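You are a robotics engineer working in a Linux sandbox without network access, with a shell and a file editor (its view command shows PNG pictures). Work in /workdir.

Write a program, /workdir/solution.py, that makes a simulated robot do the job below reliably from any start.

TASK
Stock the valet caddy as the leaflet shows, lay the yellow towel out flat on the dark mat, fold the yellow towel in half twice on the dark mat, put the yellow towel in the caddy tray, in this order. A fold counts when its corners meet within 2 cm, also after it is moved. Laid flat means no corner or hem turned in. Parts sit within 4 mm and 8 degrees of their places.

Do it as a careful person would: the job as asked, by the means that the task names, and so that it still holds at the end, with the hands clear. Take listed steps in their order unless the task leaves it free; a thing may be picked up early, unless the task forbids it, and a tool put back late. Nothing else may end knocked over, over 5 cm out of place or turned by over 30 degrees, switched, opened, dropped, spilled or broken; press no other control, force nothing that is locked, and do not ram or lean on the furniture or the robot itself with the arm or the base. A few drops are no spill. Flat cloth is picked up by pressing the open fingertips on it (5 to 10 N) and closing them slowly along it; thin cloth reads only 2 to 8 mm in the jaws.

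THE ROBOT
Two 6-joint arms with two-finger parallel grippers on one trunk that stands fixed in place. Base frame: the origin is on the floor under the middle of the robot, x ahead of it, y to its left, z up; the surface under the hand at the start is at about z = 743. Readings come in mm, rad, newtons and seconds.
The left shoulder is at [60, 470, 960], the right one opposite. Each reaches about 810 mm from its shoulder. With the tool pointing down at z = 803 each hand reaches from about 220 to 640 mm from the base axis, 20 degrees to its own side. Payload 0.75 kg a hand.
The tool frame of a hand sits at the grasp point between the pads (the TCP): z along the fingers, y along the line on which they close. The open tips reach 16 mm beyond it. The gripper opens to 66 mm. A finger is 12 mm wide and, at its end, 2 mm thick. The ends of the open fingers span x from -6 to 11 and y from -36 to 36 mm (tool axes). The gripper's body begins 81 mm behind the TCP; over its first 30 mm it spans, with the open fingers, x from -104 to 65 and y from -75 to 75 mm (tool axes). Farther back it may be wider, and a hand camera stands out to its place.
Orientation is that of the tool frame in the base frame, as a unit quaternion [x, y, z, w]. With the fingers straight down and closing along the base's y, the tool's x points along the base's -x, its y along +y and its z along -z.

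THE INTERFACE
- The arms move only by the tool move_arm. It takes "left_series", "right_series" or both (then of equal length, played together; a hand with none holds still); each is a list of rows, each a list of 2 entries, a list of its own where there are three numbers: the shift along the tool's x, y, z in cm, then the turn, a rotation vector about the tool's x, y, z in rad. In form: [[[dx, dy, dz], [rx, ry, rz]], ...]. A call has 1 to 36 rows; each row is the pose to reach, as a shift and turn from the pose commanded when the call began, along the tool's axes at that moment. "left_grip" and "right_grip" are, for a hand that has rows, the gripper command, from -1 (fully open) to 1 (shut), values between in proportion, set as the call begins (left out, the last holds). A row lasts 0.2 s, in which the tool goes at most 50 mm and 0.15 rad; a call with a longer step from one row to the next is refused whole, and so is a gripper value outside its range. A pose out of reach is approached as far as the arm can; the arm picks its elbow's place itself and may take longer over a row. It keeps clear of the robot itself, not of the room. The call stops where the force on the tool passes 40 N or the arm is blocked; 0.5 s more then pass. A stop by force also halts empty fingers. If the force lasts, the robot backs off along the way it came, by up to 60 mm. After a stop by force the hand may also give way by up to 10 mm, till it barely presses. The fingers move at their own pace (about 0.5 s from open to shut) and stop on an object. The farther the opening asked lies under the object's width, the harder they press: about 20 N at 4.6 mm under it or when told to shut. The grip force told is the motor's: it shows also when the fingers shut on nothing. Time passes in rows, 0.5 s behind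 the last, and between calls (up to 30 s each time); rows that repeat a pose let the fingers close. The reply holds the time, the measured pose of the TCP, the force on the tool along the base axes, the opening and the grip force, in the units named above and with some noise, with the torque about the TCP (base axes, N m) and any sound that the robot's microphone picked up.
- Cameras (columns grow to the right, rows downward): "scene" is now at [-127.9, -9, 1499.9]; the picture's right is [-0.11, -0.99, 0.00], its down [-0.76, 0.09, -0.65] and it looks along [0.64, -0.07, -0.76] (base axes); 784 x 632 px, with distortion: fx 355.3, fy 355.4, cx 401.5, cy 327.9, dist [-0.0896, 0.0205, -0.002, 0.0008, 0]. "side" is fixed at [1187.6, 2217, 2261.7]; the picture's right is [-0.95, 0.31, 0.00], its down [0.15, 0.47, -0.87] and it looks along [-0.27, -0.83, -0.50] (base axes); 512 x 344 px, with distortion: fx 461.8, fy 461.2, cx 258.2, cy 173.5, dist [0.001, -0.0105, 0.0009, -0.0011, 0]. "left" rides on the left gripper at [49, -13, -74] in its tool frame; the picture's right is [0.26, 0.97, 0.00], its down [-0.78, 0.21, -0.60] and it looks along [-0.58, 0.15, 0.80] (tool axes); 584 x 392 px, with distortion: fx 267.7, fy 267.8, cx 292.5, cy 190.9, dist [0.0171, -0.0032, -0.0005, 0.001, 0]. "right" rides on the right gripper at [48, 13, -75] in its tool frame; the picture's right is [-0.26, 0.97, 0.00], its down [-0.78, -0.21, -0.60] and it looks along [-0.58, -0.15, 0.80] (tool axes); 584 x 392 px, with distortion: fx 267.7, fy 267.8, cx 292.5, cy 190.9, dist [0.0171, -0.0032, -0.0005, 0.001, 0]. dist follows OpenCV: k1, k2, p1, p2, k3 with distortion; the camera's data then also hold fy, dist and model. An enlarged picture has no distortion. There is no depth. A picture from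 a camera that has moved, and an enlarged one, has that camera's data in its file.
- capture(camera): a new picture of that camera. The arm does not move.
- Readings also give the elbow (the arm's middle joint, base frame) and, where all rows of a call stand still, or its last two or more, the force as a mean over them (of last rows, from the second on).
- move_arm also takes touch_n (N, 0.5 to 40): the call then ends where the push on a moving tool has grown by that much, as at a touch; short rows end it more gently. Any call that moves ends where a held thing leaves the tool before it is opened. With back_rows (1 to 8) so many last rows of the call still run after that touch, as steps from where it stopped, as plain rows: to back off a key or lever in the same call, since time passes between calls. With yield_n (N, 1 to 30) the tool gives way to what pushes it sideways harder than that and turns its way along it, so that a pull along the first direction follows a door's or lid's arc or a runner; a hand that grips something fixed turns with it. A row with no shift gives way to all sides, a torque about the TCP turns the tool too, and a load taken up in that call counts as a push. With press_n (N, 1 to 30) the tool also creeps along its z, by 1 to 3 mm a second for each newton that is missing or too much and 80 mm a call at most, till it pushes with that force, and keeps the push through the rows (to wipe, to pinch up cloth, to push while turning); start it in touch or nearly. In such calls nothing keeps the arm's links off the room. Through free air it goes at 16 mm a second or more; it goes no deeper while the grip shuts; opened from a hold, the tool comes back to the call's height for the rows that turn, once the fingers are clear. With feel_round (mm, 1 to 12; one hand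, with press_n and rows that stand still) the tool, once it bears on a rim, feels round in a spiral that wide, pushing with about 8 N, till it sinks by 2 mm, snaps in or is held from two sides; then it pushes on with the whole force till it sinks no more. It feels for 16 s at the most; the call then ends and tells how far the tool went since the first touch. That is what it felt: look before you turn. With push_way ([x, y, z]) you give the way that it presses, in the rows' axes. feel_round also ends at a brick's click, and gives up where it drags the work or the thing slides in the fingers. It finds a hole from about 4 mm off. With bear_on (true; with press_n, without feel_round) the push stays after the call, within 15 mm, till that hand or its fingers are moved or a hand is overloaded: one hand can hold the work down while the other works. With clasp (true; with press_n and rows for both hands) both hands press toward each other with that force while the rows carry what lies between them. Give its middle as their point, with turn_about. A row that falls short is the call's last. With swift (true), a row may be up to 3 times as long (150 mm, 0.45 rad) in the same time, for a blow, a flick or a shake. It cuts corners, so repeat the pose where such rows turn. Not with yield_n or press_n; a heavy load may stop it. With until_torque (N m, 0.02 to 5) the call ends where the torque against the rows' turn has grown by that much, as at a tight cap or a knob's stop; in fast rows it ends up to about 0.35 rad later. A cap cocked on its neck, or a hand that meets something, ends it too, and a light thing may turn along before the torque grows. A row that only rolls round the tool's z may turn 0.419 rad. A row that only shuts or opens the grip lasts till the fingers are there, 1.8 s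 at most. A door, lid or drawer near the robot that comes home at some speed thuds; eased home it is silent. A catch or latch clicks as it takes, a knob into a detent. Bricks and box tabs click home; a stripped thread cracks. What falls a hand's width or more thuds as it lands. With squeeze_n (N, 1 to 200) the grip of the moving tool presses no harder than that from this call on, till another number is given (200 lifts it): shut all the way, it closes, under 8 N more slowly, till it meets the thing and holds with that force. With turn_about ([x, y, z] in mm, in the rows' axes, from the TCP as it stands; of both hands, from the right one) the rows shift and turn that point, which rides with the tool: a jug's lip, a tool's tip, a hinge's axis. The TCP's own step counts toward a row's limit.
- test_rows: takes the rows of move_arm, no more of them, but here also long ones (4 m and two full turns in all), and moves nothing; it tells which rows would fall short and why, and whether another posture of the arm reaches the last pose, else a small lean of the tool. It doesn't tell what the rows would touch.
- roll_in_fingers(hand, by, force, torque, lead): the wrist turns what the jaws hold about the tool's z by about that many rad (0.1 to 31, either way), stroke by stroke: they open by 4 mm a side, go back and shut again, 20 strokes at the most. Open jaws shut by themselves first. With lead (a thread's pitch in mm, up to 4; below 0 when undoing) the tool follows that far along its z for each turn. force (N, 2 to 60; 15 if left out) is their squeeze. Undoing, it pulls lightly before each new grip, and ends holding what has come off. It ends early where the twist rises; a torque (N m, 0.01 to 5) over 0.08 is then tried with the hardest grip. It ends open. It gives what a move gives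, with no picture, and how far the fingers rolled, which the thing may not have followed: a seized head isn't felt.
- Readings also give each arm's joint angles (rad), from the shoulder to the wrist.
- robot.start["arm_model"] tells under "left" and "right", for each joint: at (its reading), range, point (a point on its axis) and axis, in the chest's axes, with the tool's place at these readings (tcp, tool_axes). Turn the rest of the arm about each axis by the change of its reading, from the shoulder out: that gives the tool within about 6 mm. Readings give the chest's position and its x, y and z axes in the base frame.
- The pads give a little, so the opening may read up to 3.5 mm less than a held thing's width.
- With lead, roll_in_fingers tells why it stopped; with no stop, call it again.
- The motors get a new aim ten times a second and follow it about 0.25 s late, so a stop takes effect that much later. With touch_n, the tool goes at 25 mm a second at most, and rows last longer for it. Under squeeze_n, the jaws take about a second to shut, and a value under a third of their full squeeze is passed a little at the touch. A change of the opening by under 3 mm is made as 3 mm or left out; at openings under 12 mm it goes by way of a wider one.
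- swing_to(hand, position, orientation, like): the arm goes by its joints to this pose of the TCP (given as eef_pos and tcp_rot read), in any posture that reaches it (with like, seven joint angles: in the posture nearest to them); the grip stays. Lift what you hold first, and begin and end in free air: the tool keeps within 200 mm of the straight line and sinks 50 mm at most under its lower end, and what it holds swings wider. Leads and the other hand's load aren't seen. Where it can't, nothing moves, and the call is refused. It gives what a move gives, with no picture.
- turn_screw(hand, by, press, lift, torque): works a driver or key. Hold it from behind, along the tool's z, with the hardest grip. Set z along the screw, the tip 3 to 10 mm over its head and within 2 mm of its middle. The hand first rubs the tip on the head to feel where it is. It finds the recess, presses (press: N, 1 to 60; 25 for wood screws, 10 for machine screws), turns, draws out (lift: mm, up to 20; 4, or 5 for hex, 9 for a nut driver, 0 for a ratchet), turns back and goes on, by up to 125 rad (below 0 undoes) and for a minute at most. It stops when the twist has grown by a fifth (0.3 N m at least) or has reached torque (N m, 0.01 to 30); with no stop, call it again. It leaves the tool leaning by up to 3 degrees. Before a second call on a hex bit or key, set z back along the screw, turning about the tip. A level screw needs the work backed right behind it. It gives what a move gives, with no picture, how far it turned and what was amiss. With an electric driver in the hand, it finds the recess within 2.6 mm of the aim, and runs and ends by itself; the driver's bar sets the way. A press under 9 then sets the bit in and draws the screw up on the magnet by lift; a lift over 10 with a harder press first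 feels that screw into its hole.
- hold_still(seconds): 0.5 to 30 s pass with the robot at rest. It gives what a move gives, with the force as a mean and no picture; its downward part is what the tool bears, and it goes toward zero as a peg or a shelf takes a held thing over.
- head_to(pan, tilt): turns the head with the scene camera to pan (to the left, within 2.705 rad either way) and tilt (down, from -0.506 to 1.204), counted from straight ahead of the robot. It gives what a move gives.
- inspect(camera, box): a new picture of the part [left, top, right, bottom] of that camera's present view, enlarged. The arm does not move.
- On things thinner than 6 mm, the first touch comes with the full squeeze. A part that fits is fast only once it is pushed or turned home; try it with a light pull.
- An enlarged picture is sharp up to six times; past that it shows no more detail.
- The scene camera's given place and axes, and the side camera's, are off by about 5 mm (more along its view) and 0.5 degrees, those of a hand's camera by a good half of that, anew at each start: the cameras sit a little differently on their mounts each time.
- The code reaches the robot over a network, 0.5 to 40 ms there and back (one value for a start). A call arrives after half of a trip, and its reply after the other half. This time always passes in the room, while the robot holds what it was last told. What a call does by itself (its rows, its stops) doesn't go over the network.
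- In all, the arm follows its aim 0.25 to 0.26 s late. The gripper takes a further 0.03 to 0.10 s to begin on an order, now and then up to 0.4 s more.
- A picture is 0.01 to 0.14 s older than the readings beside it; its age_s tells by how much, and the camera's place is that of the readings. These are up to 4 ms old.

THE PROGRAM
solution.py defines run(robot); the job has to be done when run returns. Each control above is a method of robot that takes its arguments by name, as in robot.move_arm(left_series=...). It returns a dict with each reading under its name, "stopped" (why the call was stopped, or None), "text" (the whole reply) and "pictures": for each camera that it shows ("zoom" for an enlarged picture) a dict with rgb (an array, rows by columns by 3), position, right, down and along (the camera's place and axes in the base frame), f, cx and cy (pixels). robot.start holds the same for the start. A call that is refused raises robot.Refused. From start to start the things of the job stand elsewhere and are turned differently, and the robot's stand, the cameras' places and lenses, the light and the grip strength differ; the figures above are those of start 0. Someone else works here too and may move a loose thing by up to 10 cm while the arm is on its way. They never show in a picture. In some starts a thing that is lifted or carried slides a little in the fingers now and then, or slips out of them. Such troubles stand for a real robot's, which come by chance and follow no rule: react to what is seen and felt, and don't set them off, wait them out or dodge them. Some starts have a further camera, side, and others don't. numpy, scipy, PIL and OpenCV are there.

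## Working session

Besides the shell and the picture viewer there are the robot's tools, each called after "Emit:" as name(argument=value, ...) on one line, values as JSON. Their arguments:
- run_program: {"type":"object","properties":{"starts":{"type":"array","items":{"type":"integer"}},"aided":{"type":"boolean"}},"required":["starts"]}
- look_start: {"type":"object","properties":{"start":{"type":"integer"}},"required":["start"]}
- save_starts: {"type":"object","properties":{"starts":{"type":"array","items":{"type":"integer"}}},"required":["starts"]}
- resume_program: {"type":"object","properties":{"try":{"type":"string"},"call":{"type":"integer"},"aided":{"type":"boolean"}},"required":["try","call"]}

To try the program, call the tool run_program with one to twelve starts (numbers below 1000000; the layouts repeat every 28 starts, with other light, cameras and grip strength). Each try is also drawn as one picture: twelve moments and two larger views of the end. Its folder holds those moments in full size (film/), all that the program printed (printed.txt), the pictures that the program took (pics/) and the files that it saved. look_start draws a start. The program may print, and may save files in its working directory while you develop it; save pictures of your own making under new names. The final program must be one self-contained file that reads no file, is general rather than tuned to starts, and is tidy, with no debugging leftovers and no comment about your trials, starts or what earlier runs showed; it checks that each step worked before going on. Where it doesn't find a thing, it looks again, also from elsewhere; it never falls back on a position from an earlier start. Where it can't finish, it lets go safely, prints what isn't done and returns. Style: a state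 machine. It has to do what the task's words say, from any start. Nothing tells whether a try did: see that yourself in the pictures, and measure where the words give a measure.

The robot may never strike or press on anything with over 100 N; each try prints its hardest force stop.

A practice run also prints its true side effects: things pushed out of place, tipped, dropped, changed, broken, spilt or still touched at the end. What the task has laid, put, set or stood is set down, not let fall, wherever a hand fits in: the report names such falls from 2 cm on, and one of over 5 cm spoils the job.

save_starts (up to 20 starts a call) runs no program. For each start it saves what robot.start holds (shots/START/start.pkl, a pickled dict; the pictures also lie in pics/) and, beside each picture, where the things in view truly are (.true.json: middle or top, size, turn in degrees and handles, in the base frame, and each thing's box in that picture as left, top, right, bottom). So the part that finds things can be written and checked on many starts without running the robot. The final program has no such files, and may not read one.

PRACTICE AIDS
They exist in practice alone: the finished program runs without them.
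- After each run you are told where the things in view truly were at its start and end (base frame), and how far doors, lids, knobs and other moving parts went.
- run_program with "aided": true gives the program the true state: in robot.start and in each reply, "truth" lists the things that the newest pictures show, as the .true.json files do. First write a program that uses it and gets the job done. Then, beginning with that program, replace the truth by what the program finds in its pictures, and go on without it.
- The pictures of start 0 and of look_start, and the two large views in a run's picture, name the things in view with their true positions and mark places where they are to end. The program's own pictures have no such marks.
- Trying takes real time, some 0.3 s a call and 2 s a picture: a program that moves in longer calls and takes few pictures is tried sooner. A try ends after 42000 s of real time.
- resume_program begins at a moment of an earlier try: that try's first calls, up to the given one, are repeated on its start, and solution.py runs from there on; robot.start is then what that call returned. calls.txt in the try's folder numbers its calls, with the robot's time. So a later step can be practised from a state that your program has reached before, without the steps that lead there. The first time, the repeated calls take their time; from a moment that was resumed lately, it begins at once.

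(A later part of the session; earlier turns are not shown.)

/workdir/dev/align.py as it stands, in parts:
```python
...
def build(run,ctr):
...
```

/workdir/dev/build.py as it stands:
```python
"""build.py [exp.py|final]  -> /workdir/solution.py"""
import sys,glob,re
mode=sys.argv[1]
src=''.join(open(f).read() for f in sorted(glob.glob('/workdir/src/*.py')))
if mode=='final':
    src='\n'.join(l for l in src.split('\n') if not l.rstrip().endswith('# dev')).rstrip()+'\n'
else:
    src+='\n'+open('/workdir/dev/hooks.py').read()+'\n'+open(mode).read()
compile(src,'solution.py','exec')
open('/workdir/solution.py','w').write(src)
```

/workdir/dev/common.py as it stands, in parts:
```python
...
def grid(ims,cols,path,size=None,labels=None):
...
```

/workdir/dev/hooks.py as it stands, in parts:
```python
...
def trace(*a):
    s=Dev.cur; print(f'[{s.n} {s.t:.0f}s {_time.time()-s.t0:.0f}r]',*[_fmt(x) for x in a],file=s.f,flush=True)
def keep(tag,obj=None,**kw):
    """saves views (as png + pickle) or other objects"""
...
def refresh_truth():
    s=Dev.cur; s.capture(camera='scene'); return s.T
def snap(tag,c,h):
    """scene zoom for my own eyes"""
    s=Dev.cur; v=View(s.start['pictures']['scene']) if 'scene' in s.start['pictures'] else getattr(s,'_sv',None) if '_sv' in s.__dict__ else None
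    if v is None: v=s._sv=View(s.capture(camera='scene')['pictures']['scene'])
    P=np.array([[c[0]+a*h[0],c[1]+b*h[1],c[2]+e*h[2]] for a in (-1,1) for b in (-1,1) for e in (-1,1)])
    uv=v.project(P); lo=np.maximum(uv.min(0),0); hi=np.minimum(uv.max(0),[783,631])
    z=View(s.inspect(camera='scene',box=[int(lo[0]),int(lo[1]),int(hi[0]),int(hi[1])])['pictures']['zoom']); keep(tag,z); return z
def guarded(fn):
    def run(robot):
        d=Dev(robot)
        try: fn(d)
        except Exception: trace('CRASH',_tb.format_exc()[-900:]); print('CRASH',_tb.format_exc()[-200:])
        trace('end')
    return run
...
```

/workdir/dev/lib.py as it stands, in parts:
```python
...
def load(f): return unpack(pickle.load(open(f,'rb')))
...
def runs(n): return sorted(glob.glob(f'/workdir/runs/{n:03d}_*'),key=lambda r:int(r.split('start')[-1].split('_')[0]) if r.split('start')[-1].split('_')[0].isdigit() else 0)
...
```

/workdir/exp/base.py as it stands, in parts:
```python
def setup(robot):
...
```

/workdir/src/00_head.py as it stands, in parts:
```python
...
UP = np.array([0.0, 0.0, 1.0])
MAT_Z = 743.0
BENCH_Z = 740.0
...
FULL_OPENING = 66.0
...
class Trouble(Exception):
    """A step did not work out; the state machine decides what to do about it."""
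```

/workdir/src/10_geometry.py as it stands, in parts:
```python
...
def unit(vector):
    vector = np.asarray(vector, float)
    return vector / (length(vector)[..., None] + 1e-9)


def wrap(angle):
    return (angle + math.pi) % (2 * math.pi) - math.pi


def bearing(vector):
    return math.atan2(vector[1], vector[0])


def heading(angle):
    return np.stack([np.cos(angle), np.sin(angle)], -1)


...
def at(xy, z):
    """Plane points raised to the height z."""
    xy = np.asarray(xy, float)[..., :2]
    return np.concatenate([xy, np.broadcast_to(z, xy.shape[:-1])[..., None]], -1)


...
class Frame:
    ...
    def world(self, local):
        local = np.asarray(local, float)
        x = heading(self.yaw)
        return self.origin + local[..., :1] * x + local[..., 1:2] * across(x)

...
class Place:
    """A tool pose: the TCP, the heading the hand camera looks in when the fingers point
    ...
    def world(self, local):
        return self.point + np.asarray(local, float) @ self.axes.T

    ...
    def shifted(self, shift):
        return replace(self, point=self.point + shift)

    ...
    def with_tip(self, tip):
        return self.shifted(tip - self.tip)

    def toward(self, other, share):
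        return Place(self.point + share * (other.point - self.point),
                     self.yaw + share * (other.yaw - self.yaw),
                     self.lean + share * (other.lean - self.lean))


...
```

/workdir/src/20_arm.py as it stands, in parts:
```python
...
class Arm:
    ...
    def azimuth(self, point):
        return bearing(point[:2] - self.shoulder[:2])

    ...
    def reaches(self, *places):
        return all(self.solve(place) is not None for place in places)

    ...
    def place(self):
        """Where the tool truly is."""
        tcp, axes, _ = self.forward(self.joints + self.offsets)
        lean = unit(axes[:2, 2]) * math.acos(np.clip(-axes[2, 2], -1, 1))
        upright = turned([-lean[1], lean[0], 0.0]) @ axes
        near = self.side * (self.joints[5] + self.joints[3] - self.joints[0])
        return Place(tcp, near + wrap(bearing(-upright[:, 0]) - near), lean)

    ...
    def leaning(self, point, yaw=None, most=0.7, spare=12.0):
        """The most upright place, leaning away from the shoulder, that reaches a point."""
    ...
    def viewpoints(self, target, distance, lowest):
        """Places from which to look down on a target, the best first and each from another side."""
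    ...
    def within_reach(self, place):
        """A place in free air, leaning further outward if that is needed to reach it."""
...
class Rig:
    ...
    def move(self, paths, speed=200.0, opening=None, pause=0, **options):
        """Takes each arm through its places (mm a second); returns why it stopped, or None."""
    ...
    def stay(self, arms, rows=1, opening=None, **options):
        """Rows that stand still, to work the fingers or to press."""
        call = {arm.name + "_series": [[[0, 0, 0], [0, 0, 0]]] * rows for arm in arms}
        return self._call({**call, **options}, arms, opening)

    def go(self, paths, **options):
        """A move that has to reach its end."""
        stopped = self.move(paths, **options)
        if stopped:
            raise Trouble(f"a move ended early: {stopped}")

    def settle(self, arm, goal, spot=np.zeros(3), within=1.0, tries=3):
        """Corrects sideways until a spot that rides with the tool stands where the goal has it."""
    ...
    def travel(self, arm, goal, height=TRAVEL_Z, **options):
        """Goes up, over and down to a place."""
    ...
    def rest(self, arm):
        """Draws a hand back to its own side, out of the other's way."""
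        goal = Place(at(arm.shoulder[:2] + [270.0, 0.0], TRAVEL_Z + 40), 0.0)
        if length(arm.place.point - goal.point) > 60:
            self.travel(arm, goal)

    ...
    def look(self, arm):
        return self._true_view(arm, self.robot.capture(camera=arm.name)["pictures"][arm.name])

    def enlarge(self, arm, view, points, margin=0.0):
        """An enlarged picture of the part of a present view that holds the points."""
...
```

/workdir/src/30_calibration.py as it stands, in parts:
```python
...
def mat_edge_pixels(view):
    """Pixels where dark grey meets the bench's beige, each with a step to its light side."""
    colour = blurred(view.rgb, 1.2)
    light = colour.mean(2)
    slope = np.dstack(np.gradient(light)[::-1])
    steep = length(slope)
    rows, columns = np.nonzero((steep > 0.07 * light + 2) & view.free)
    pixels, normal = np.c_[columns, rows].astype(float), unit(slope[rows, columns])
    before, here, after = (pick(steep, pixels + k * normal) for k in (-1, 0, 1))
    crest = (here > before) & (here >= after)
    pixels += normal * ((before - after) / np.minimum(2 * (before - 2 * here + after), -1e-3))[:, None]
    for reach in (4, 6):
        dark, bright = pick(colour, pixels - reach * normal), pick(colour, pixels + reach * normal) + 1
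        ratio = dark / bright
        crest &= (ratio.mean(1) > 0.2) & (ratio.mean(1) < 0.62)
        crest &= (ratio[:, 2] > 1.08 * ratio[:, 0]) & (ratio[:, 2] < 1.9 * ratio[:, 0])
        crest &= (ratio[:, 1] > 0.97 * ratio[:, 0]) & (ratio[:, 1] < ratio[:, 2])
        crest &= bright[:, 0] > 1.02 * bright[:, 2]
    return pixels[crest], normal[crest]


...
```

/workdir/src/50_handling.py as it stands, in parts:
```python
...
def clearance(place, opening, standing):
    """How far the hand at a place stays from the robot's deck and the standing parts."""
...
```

```bash
cd /workdir && cat >> dev/hooks.py <<'E'
def towel(tag=''):
    T=refresh_truth(); t=T['yellow towel']; c=np.array(t['own_corners'])
    trace('TOWEL',tag,c,'open',t['lies_open'],'top',t['top_z'],{k:v for k,v in t.items() if k not in('name','centre','corners','top_z','own_corners','lies_open','box')})
    return c
E
cat > exp/cl.py <<'E'
def pinch(rig,arm,place,opening=50.,press=7,slow=False):
    above=place.shifted(25*UP)
    rig.travel(arm,arm.within_reach(place.shifted(70*UP)),height=max(arm.place.point[2],900),opening=opening)
    rig.go({arm:above},speed=100,pause=2); rig.settle(arm,above,within=2.0,tries=2)
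    rig.move({arm:place.shifted(2*UP)},speed=50,pause=1)
    way=(-UP@arm.told_axes).tolist()
    rig.stay([arm],5,press_n=press,push_way=way); trace(' pressed',arm.place.tip-place.tip,arm.force)
    if slow:
        rig.stay([arm],8,opening=0,press_n=press,push_way=way,squeeze_n=7); trace(' slow',arm.width)
        rig.stay([arm],2,opening=0,squeeze_n=200)
    else: rig.stay([arm],4,opening=0,press_n=press,push_way=way)
    trace(' shut',arm.place.tip-place.tip,arm.force,arm.width)
def pinch_place(arm,xy,z,closing):
    """closing: bearing of the closing axis"""
    az=arm.azimuth(xy); best=None
    for yaw in (closing+math.pi/2,closing-math.pi/2):
        yaw=az+wrap(yaw-az)
        for a in sorted(np.arange(-0.8,0.81,0.05),key=abs):
            p=Place(np.zeros(3),yaw,a*heading(yaw)).with_tip(at(xy,z))
            if arm.reaches(p,p.shifted(at(8*heading(az),30.))) and clearance(p,50,[])>15:
                c=abs(a)+0.1*abs(yaw-az)
                if best is None or c<best[0]: best=(c,p)
                break
    if best is None: raise Trouble('no pinch place')
    return best[1]
def overhead(rig,arm,mat,tag):
    p=arm.viewpoints(at(mat.origin+[-20,arm.side*20],MAT_Z),430,950)[0]
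    rig.travel(arm,p,height=950,opening=FULL_OPENING,pause=2); v=rig.look(arm); keep(tag,v); return v
def scene(mat,tag,z=800.,h=(260,330,80)): return snap(tag,at(mat.origin+[0,40],z),h)
E
cat > exp/c1.py <<'E'
def main(robot):
    rig,mat,T=setup(robot); L,R=rig.arms
    t=T['yellow towel']; A=np.array(t['own_corners'][3]); ctr=np.array(t['centre'])
    rig.travel(L,L.viewpoints(ctr,300,930)[0],height=950,opening=FULL_OPENING,pause=2); v=rig.look(L); keep('heap',v)
    keep('heapz',rig.enlarge(L,v,ctr+np.array([[a,b,0] for a in(-170,130) for b in(-140,140)])))
    d=unit((ctr-A)[:2]); mode=int(A[0])%2
    trace('mode','Q' if mode else 'P')
    pinch(rig,L,pinch_place(L,A[:2]+d*(25 if mode else 22),BENCH_Z+2,bearing(d)+mode*math.pi/2),opening=56 if mode else 50)
    rig.go({L:L.place.shifted(40*UP)},speed=60); keep('held',rig.look(L)); towel('lifted 40')
    top=L.leaning(at([mat.origin[0]+40,mat.origin[1]+300],1215.),yaw=L.place.yaw,most=1.4)
    rig.go({L:top},speed=150,pause=2); towel('up'); trace(L.width,L.place.tip,L.place.lean)
    top=L.leaning(at([mat.origin[0]-20,mat.origin[1]+200],1215.),yaw=L.place.yaw,most=1.4)
    rig.go({L:top},speed=100,pause=4); towel('hang'); snap('hang',top.point-[0,0,220],(120,160,260))
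    end=L.leaning(at([max(mat.origin[0]-130,260),mat.origin[1]-110],790.),yaw=L.place.yaw,most=0.9)
    rig.go({L:top.toward(end,0.5) if L.reaches(top.toward(end,0.5)) else L.within_reach(top.toward(end,0.5))},speed=120); scene(mat,'mid',850.,(260,330,130))
    rig.go({L:end},speed=120,pause=1); towel('laid')
    rig.go({L:L.place.with_tip(at(L.place.tip,MAT_Z+8))},speed=60,pause=1)
    rig.stay([L],3,opening=50); rig.go({L:L.within_reach(L.place.shifted(100*UP))},speed=100); towel('free')
    v=overhead(rig,L,mat,'over'); keep('overz',rig.enlarge(L,v,at(mat.world(np.array([[a,b] for a in(-200,200) for b in(-200,250)])),MAT_Z)))
    rig.rest(L); scene(mat,'end',750.,(230,280,10))
run=guarded(main)
E
cat > dev/b.sh <<'E'
#!/bin/bash
# b.sh exp1 exp2 ... : concatenates experiments and builds
cd /workdir; rm -f /tmp/exp.py; for f in "$@"; do cat exp/$f.py >> /tmp/exp.py; done; python3 dev/build.py /tmp/exp.py
E
chmod +x dev/b.sh
sed -i 's/        crest &= bright\[:, 0\] > 1.02 \* bright\[:, 2\]/        crest \&= bright[:, 0] > 0.95 * bright[:, 2]/' src/30_calibration.py
dev/b.sh base cl c1
```

```text
(no output)
```

Emit:
run_program(starts=[0,1,2,6,8,9], aided=true)

```text
start 0: the program ran to its end; ended at 94 s after 53 calls; force stops 0; side effects: valet towel is still touched; picture: runs/018_start0/film.png
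truly, at the start (base frame, mm): valet caddy middle [484.0, -532.0, 760.0], turned 27.0 degrees; glass cleaner bottle middle [378.0, 299.0, 800.0], turned 156.0 degrees; wax bottle middle [512.0, 391.0, 800.0], turned -160.0 degrees; wheel cleaner bottle middle [388.0, 218.0, 800.0], turned -94.0 degrees; touch-up paint stick middle [352.0, 128.0, 782.0], turned 45.0 degrees; lacquer stick middle [385.0, 359.0, 782.0], turned -57.0 degrees; door seal stick middle [309.0, 306.0, 782.0], turned 166.0 degrees; lock oil stick middle [405.0, 160.0, 782.0], turned -21.0 degrees; yellow towel middle [598.0, 225.0, 760.0], its own corners [[612.0, 260.0, 741.0], [672.0, 174.0, 741.0], [700.0, 210.0, 757.0], [453.0, 243.0, 741.0]], 25% lying open; dark mat top [485.0, -110.0, 743.0], turned -90.0 degrees; caddy tray top [511.0, -585.0, 744.0], turned 27.0 degrees
truly, at the end (base frame, mm): valet caddy middle [484.0, -532.0, 760.0], turned 27.0 degrees; glass cleaner bottle middle [378.0, 299.0, 800.0], turned 156.0 degrees; wax bottle middle [512.0, 391.0, 800.0], turned -160.0 degrees; wheel cleaner bottle middle [388.0, 218.0, 800.0], turned -94.0 degrees; touch-up paint stick middle [352.0, 128.0, 782.0], turned 45.0 degrees; lacquer stick middle [385.0, 359.0, 782.0], turned -57.0 degrees; door seal stick middle [309.0, 306.0, 782.0], turned 166.0 degrees; lock oil stick middle [405.0, 160.0, 782.0], turned -21.0 degrees; yellow towel middle [487.0, 76.0, 1038.0], its own corners [[480.0, 69.0, 957.0], [546.0, 62.0, 845.0], [484.0, 67.0, 959.0], [445.0, 81.0, 1194.0]], 14% lying open; dark mat top [485.0, -110.0, 743.0], turned -90.0 degrees; caddy tray top [511.0, -585.0, 744.0], turned 27.0 degrees
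CRASH w,most=0.9)
  File "solution.py", line 313, in leaning
    raise Trouble(f"the {self.name} hand does not reach {np.round(point)}")
<run_path>.Trouble: the left hand does not reach [ 353. -219.  790.]

start 1: the program ran to its end; ended at 108 s after 67 calls; force stops 0; side effects: none; picture: runs/018_start1/film.png
truly, at the start (base frame, mm): valet caddy middle [439.0, -522.0, 760.0], turned 40.0 degrees; glass cleaner bottle middle [367.0, 435.0, 800.0], turned 121.0 degrees; wax bottle middle [318.0, 204.0, 800.0], turned -105.0 degrees; wheel cleaner bottle middle [328.0, 309.0, 800.0], turned -101.0 degrees; touch-up paint stick middle [248.0, 214.0, 782.0], turned -25.0 degrees; lacquer stick middle [327.0, 373.0, 782.0], turned 0.0 degrees; door seal stick middle [234.0, 355.0, 782.0], turned 169.0 degrees; lock oil stick middle [272.0, 308.0, 782.0], turned 165.0 degrees; yellow towel middle [555.0, 270.0, 762.0], its own corners [[553.0, 299.0, 741.0], [642.0, 264.0, 749.0], [637.0, 253.0, 774.0], [411.0, 285.0, 743.0]], 24% lying open; dark mat top [435.0, -60.0, 743.0], turned -90.0 degrees; caddy tray top [477.0, -567.0, 744.0], turned 40.0 degrees
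truly, at the end (base frame, mm): valet caddy middle [439.0, -522.0, 760.0], turned 40.0 degrees; glass cleaner bottle middle [367.0, 435.0, 800.0], turned 121.0 degrees; wax bottle middle [318.0, 204.0, 800.0], turned -105.0 degrees; wheel cleaner bottle middle [328.0, 309.0, 800.0], turned -101.0 degrees; touch-up paint stick middle [248.0, 214.0, 782.0], turned -25.0 degrees; lacquer stick middle [327.0, 373.0, 782.0], turned 0.0 degrees; door seal stick middle [234.0, 355.0, 782.0], turned 169.0 degrees; lock oil stick middle [272.0, 308.0, 782.0], turned 165.0 degrees; yellow towel middle [406.0, -52.0, 759.0], its own corners [[433.0, 6.0, 749.0], [477.0, 65.0, 744.0], [345.0, -84.0, 748.0], [277.0, -166.0, 752.0]], 29% lying open; dark mat top [435.0, -60.0, 743.0], turned -90.0 degrees; caddy tray top [477.0, -567.0, 744.0], turned 40.0 degrees

start 2: the program ran to its end; ended at 88 s after 54 calls; force stops 0; side effects: valet towel is still touched; picture: runs/018_start2/film.png
truly, at the start (base frame, mm): valet caddy middle [498.0, -536.0, 760.0], turned -1.0 degrees; glass cleaner bottle middle [447.0, 351.0, 800.0], turned -83.0 degrees; wax bottle middle [304.0, 390.0, 800.0], turned -60.0 degrees; wheel cleaner bottle middle [385.0, 222.0, 800.0], turned -67.0 degrees; touch-up paint stick middle [368.0, 289.0, 782.0], turned -71.0 degrees; lacquer stick middle [422.0, 135.0, 782.0], turned 79.0 degrees; door seal stick middle [315.0, 327.0, 782.0], turned -91.0 degrees; lock oil stick middle [297.0, 192.0, 782.0], turned -91.0 degrees; yellow towel middle [597.0, 261.0, 761.0], its own corners [[603.0, 282.0, 745.0], [673.0, 209.0, 753.0], [617.0, 219.0, 775.0], [480.0, 362.0, 741.0]], 27% lying open; dark mat top [485.0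, -110.0, 743.0], turned -90.0 degrees; caddy tray top [496.0, -595.0, 744.0], turned -1.0 degrees
truly, at the end (base frame, mm): valet caddy middle [498.0, -536.0, 760.0], turned -1.0 degrees; glass cleaner bottle middle [431.0, 335.0, 800.0], turned -82.0 degrees; wax bottle middle [304.0, 390.0, 800.0], turned -60.0 degrees; wheel cleaner bottle middle [385.0, 222.0, 800.0], turned -67.0 degrees; touch-up paint stick middle [368.0, 289.0, 782.0], turned -71.0 degrees; lacquer stick middle [422.0, 135.0, 782.0], turned 79.0 degrees; door seal stick middle [315.0, 327.0, 782.0], turned -91.0 degrees; lock oil stick middle [297.0, 192.0, 782.0], turned -91.0 degrees; yellow towel middle [469.0, 74.0, 1013.0], its own corners [[467.0, 99.0, 936.0], [468.0, 61.0, 813.0], [466.0, 1.0, 946.0], [476.0, 84.0, 1208.0]], 13% lying open; dark mat top [485.0, -110.0, 743.0], turned -90.0 degrees; caddy tray top [496.0, -595.0, 744.0], turned -1.0 degrees
CRASH w,most=0.9)
  File "solution.py", line 313, in leaning
    raise Trouble(f"the {self.name} hand does not reach {np.round(point)}")
<run_path>.Trouble: the left hand does not reach [ 357. -221.  790.]

start 6: the program ran to its end; ended at 102 s after 66 calls; force stops 0; side effects: none; picture: runs/018_start6/film.png
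truly, at the start (base frame, mm): valet caddy middle [467.0, -399.0, 760.0], turned -69.0 degrees; glass cleaner bottle middle [425.0, 508.0, 800.0], turned -137.0 degrees; wax bottle middle [380.0, 303.0, 800.0], turned -114.0 degrees; wheel cleaner bottle middle [337.0, 534.0, 800.0], turned 111.0 degrees; touch-up paint stick middle [298.0, 329.0, 782.0], turned 84.0 degrees; lacquer stick middle [251.0, 454.0, 782.0], turned -164.0 degrees; door seal stick middle [250.0, 288.0, 782.0], turned 157.0 degrees; lock oil stick middle [332.0, 416.0, 782.0], turned 85.0 degrees; yellow towel middle [593.0, 409.0, 760.0], its own corners [[589.0, 421.0, 743.0], [666.0, 361.0, 750.0], [615.0, 404.0, 771.0], [452.0, 466.0, 741.0]], 27% lying open; dark mat top [435.0, 40.0, 743.0], turned -90.0 degrees; caddy tray top [411.0, -420.0, 744.0], turned -69.0 degrees; valet leaflet middle [758.0, -6.0, 873.0], turned -88.0 degrees
truly, at the end (base frame, mm): valet caddy middle [467.0, -399.0, 760.0], turned -69.0 degrees; glass cleaner bottle middle [421.0, 518.0, 800.0], turned -138.0 degrees; wax bottle middle [380.0, 303.0, 800.0], turned -114.0 degrees; wheel cleaner bottle middle [337.0, 534.0, 800.0], turned 111.0 degrees; touch-up paint stick middle [298.0, 329.0, 782.0], turned 84.0 degrees; lacquer stick middle [251.0, 454.0, 782.0], turned -164.0 degrees; door seal stick middle [250.0, 288.0, 782.0], turned 157.0 degrees; lock oil stick middle [332.0, 416.0, 782.0], turned 85.0 degrees; yellow towel middle [340.0, 64.0, 757.0], its own corners [[329.0, 162.0, 750.0], [412.0, 169.0, 744.0], [368.0, 25.0, 744.0], [273.0, -71.0, 760.0]], 30% lying open; dark mat top [435.0, 40.0, 743.0], turned -90.0 degrees; caddy tray top [411.0, -420.0, 744.0], turned -69.0 degrees

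start 8: the program ran to its end; ended at 104 s after 66 calls; force stops 0; side effects: none; picture: runs/018_start8/film.png
truly, at the start (base frame, mm): valet caddy middle [418.0, -484.0, 760.0], turned 16.0 degrees; glass cleaner bottle middle [352.0, 355.0, 800.0], turned -101.0 degrees; wax bottle middle [267.0, 320.0, 800.0], turned 60.0 degrees; wheel cleaner bottle middle [342.0, 247.0, 800.0], turned -127.0 degrees; touch-up paint stick middle [411.0, 451.0, 782.0], turned -54.0 degrees; lacquer stick middle [260.0, 202.0, 782.0], turned -94.0 degrees; door seal stick middle [275.0, 434.0, 782.0], turned -127.0 degrees; lock oil stick middle [251.0, 258.0, 782.0], turned -72.0 degrees; yellow towel middle [545.0, 288.0, 758.0], its own corners [[516.0, 324.0, 747.0], [651.0, 238.0, 764.0], [570.0, 306.0, 780.0], [425.0, 338.0, 741.0]], 27% lying open; dark mat top [435.0, -60.0, 743.0], turned -90.0 degrees; caddy tray top [434.0, -541.0, 744.0], turned 16.0 degrees
truly, at the end (base frame, mm): valet caddy middle [418.0, -484.0, 760.0], turned 16.0 degrees; glass cleaner bottle middle [352.0, 355.0, 800.0], turned -101.0 degrees; wax bottle middle [267.0, 320.0, 800.0], turned 60.0 degrees; wheel cleaner bottle middle [342.0, 247.0, 800.0], turned -127.0 degrees; touch-up paint stick middle [411.0, 451.0, 782.0], turned -54.0 degrees; lacquer stick middle [260.0, 202.0, 782.0], turned -94.0 degrees; door seal stick middle [275.0, 434.0, 782.0], turned -127.0 degrees; lock oil stick middle [251.0, 258.0, 782.0], turned -72.0 degrees; yellow towel middle [373.0, -78.0, 757.0], its own corners [[353.0, -55.0, 752.0], [454.0, 13.0, 744.0], [352.0, -16.0, 744.0], [266.0, -200.0, 744.0]], 28% lying open; dark mat top [435.0, -60.0, 743.0], turned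 -90.0 degrees; caddy tray top [434.0, -541.0, 744.0], turned 16.0 degrees

start 9: the program ran to its end; ended at 114 s after 66 calls; force stops 0; side effects: none; picture: runs/018_start9/film.png
truly, at the start (base frame, mm): valet caddy middle [474.0, -373.0, 760.0], turned -56.0 degrees; glass cleaner bottle middle [313.0, 474.0, 800.0], turned -174.0 degrees; wax bottle middle [374.0, 313.0, 800.0], turned -97.0 degrees; wheel cleaner bottle middle [336.0, 559.0, 800.0], turned -101.0 degrees; touch-up paint stick middle [274.0, 347.0, 782.0], turned -16.0 degrees; lacquer stick middle [297.0, 295.0, 782.0], turned -86.0 degrees; door seal stick middle [486.0, 538.0, 782.0], turned -131.0 degrees; lock oil stick middle [337.0, 399.0, 782.0], turned 142.0 degrees; yellow towel middle [581.0, 369.0, 763.0], its own corners [[580.0, 399.0, 741.0], [660.0, 349.0, 741.0], [656.0, 371.0, 770.0], [440.0, 388.0, 743.0]], 24% lying open; dark mat top [435.0, 40.0, 743.0], turned -90.0 degrees; caddy tray top [425.0, -406.0, 744.0], turned -56.0 degrees
truly, at the end (base frame, mm): valet caddy middle [474.0, -373.0, 760.0], turned -56.0 degrees; glass cleaner bottle middle [313.0, 474.0, 800.0], turned -174.0 degrees; wax bottle middle [374.0, 313.0, 800.0], turned -97.0 degrees; wheel cleaner bottle middle [336.0, 559.0, 800.0], turned -101.0 degrees; touch-up paint stick middle [274.0, 347.0, 782.0], turned -16.0 degrees; lacquer stick middle [297.0, 295.0, 782.0], turned -86.0 degrees; door seal stick middle [486.0, 538.0, 782.0], turned -131.0 degrees; lock oil stick middle [337.0, 399.0, 782.0], turned 142.0 degrees; yellow towel middle [350.0, 76.0, 754.0], its own corners [[377.0, 156.0, 756.0], [404.0, 176.0, 744.0], [411.0, 63.0, 744.0],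 [277.0, -70.0, 756.0]], 37% lying open; dark mat top [435.0, 40.0, 743.0], turned -90.0 degrees; caddy tray top [425.0, -406.0, 744.0], turned -56.0 degrees
```

```bash
cd /workdir; for r in 0 1 6; do cut -c1-200 runs/018_start$r/log.txt | grep -v settle; done; cat > dev/show.py <<'E'
"""show.py run tags cols w h [starts]"""
from lib import *
n=int(sys.argv[1]); tags=sys.argv[2].split(','); cols,w,h=map(int,sys.argv[3:6]); sel=sys.argv[6].split(',') if len(sys.argv)>6 else None
ims=[];lab=[]
for r in runs(n):
    s=r.split('start')[-1]
    if sel and s not in sel: continue
    for f in sorted(glob.glob(r+'/dbg/*.pkl')):
        t=f.split('/')[-1][4:-4]
        if t in tags or tags==['all']:
            k=load(f); o=k['obj']
            for v in (o if isinstance(o,list) else [o]):
                if isinstance(v,View): ims.append(v.rgb); lab.append(f"{s} {t} {k['n']}")
                elif isinstance(v,np.ndarray) and v.ndim==3: ims.append(v); lab.append(f"{s} {t} {k['n']}")
grid(ims,cols,'/workdir/view/a.png',size=(w,h),labels=lab); print(len(ims),ims[0].shape)
E
cd dev; python3 show.py 18 heapz,held,hang,overz 4 480 400 1,6,8,9
```

```text
[37 63s 88r] cal [482.8,-109.5] -4.29 0.15 [485.00,-110.00,743.00] [22.9,8.1,-8.0,-65.8,7.6,-3.3] [-0.12,3.02,-4.14,-0.0,-0.0,-0.0] [-22.6,-1.8,-2.0,57.2,20.5,-15.7] [0.06,2.42,-2.06,-0.0,-0.01,-0.0]
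[40 71s 93r] mode Q
[44 80s 110r]  pressed [-0.87,1.19,-2.53] [-6.2,2.5,13.4]
[45 86s 142r]  shut [-0.93,-2.3,-2.9] [1.6,-2.2,11.2] 5.90
[48 88s 151r] TOWEL lifted 40 [[608.0,256.0,741.0],[672.0,174.0,741.0],[700.0,210.0,757.0],[451.0,242.0,789.0]] open 0.23 top 819.00 {}
[50 92s 170r] TOWEL up [[545.0,191.0,952.0],[581.0,172.0,837.0],[550.0,189.0,953.0],[504.0,187.0,1187.0]] open 0.13 top 1224.00 {}
[50 92s 170r] 2.20 [531.7,187.7,1198.1] [0.6,-0.35]
[52 94s 183r] TOWEL hang [[481.0,73.0,956.0],[547.0,66.0,846.0],[486.0,70.0,959.0],[445.0,81.0,1194.0]] open 0.14 top 1229.00 {}
[53 94s 184r] CRASH Traceback (most recent call last):
  File "solution.py", line 1327, in run
    try: fn(d)
         ~~^^^
  File "solution.py", line 1394, in main
    end=L.leaning(at([max(mat.origin[0]-130,260),mat.origin[1]-110],790.),yaw=L.place.yaw,most=0.9)
  File "solution.py", line 313, in leaning
    raise Trouble(f"the {self.name} hand does not reach {np.round(point)}")
<run_path>.Trouble: the left hand does not reach [ 353. -219.  790.]

[53 94s 184r] end
[37 62s 87r] cal [433.2,-54.6] 18.05 0.13 [435.00,-60.00,743.00] [-15.9,-2.7,1.0,-1.4,65.4,-35.7] [0.95,0.69,1.31,0.0,0.0,0.0] [22.4,-0.1,-1.4,-17.6,-17.6,5.8] [0.75,2.07,-2.72,0.0,-0.0,-0.0]
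[40 69s 91r] mode Q
[45 78s 110r]  pressed [4.03,-1.91,0.62] [-1.2,0.2,12.1]
[46 85s 149r]  shut [4.17,-2.65,0.78] [1.0,-0.1,10.9] 4.40
[49 86s 159r] TOWEL lifted 40 [[552.0,296.0,741.0],[643.0,265.0,750.0],[630.0,258.0,775.0],[424.0,290.0,799.0]] open 0.23 top 807.00 {}
[51 90s 179r] TOWEL up [[503.0,219.0,949.0],[574.0,243.0,831.0],[515.0,165.0,948.0],[464.0,255.0,1198.0]] open 0.13 top 1206.00 {}
[51 90s 179r] 4.10 [480.7,243.8,1197.3] [0.43,-0.24]
[53 92s 192r] TOWEL hang [[454.0,111.0,953.0],[512.0,147.0,835.0],[442.0,61.0,952.0],[402.0,153.0,1203.0]] open 0.13 top 1211.00 {}
[58 98s 225r] TOWEL laid [[434.0,6.0,750.0],[475.0,65.0,745.0],[345.0,-85.0,747.0],[281.0,-155.0,771.0]] open 0.28 top 805.00 {}
[62 102s 236r] TOWEL free [[433.0,6.0,749.0],[477.0,65.0,744.0],[345.0,-84.0,748.0],[277.0,-166.0,752.0]] open 0.29 top 800.00 {}
[67 108s 244r] end
[37 62s 87r] cal [435.3,42.1] 0.41 0.16 [435.00,40.00,743.00] [-0.0,-2.6,2.9,-8.3,2.5,-35.9] [1.17,1.53,0.82,0.0,-0.0,0.0] [-28.8,-4.4,2.6,80.7,0.2,-29.8] [5.9,1.0,-1.2,0.0,-0.0,-0.0]
[40 69s 92r] mode P
[44 76s 112r]  pressed [0.94,1.1,-0.9] [0.6,0.0,11.8]
[45 78s 124r]  shut [0.72,1.15,-0.61] [1.5,-0.4,8.9] 1.90
[48 79s 134r] TOWEL lifted 40 [[587.0,422.0,743.0],[666.0,361.0,750.0],[601.0,418.0,770.0],[474.0,463.0,790.0]] open 0.28 top 807.00 {}
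[50 83s 153r] TOWEL up [[453.0,359.0,930.0],[516.0,320.0,801.0],[502.0,261.0,940.0],[482.0,342.0,1202.0]] open 0.14 top 1214.00 {}
[50 83s 153r] 1.90 [481.6,337.9,1195.9] [0.33,-0.09]
[52 86s 165r] TOWEL hang [[388.0,258.0,931.0],[439.0,217.0,806.0],[434.0,192.0,943.0],[420.0,245.0,1206.0]] open 0.13 top 1218.00 {}
[57 92s 198r] TOWEL laid [[329.0,162.0,750.0],[412.0,169.0,744.0],[368.0,25.0,744.0],[306.0,-65.0,779.0]] open 0.29 top 795.00 {}
[61 96s 216r] TOWEL free [[329.0,162.0,750.0],[412.0,169.0,744.0],[368.0,25.0,744.0],[273.0,-71.0,760.0]] open 0.30 top 796.00 {}
[66 102s 223r] end
16 (391, 584, 3)
```

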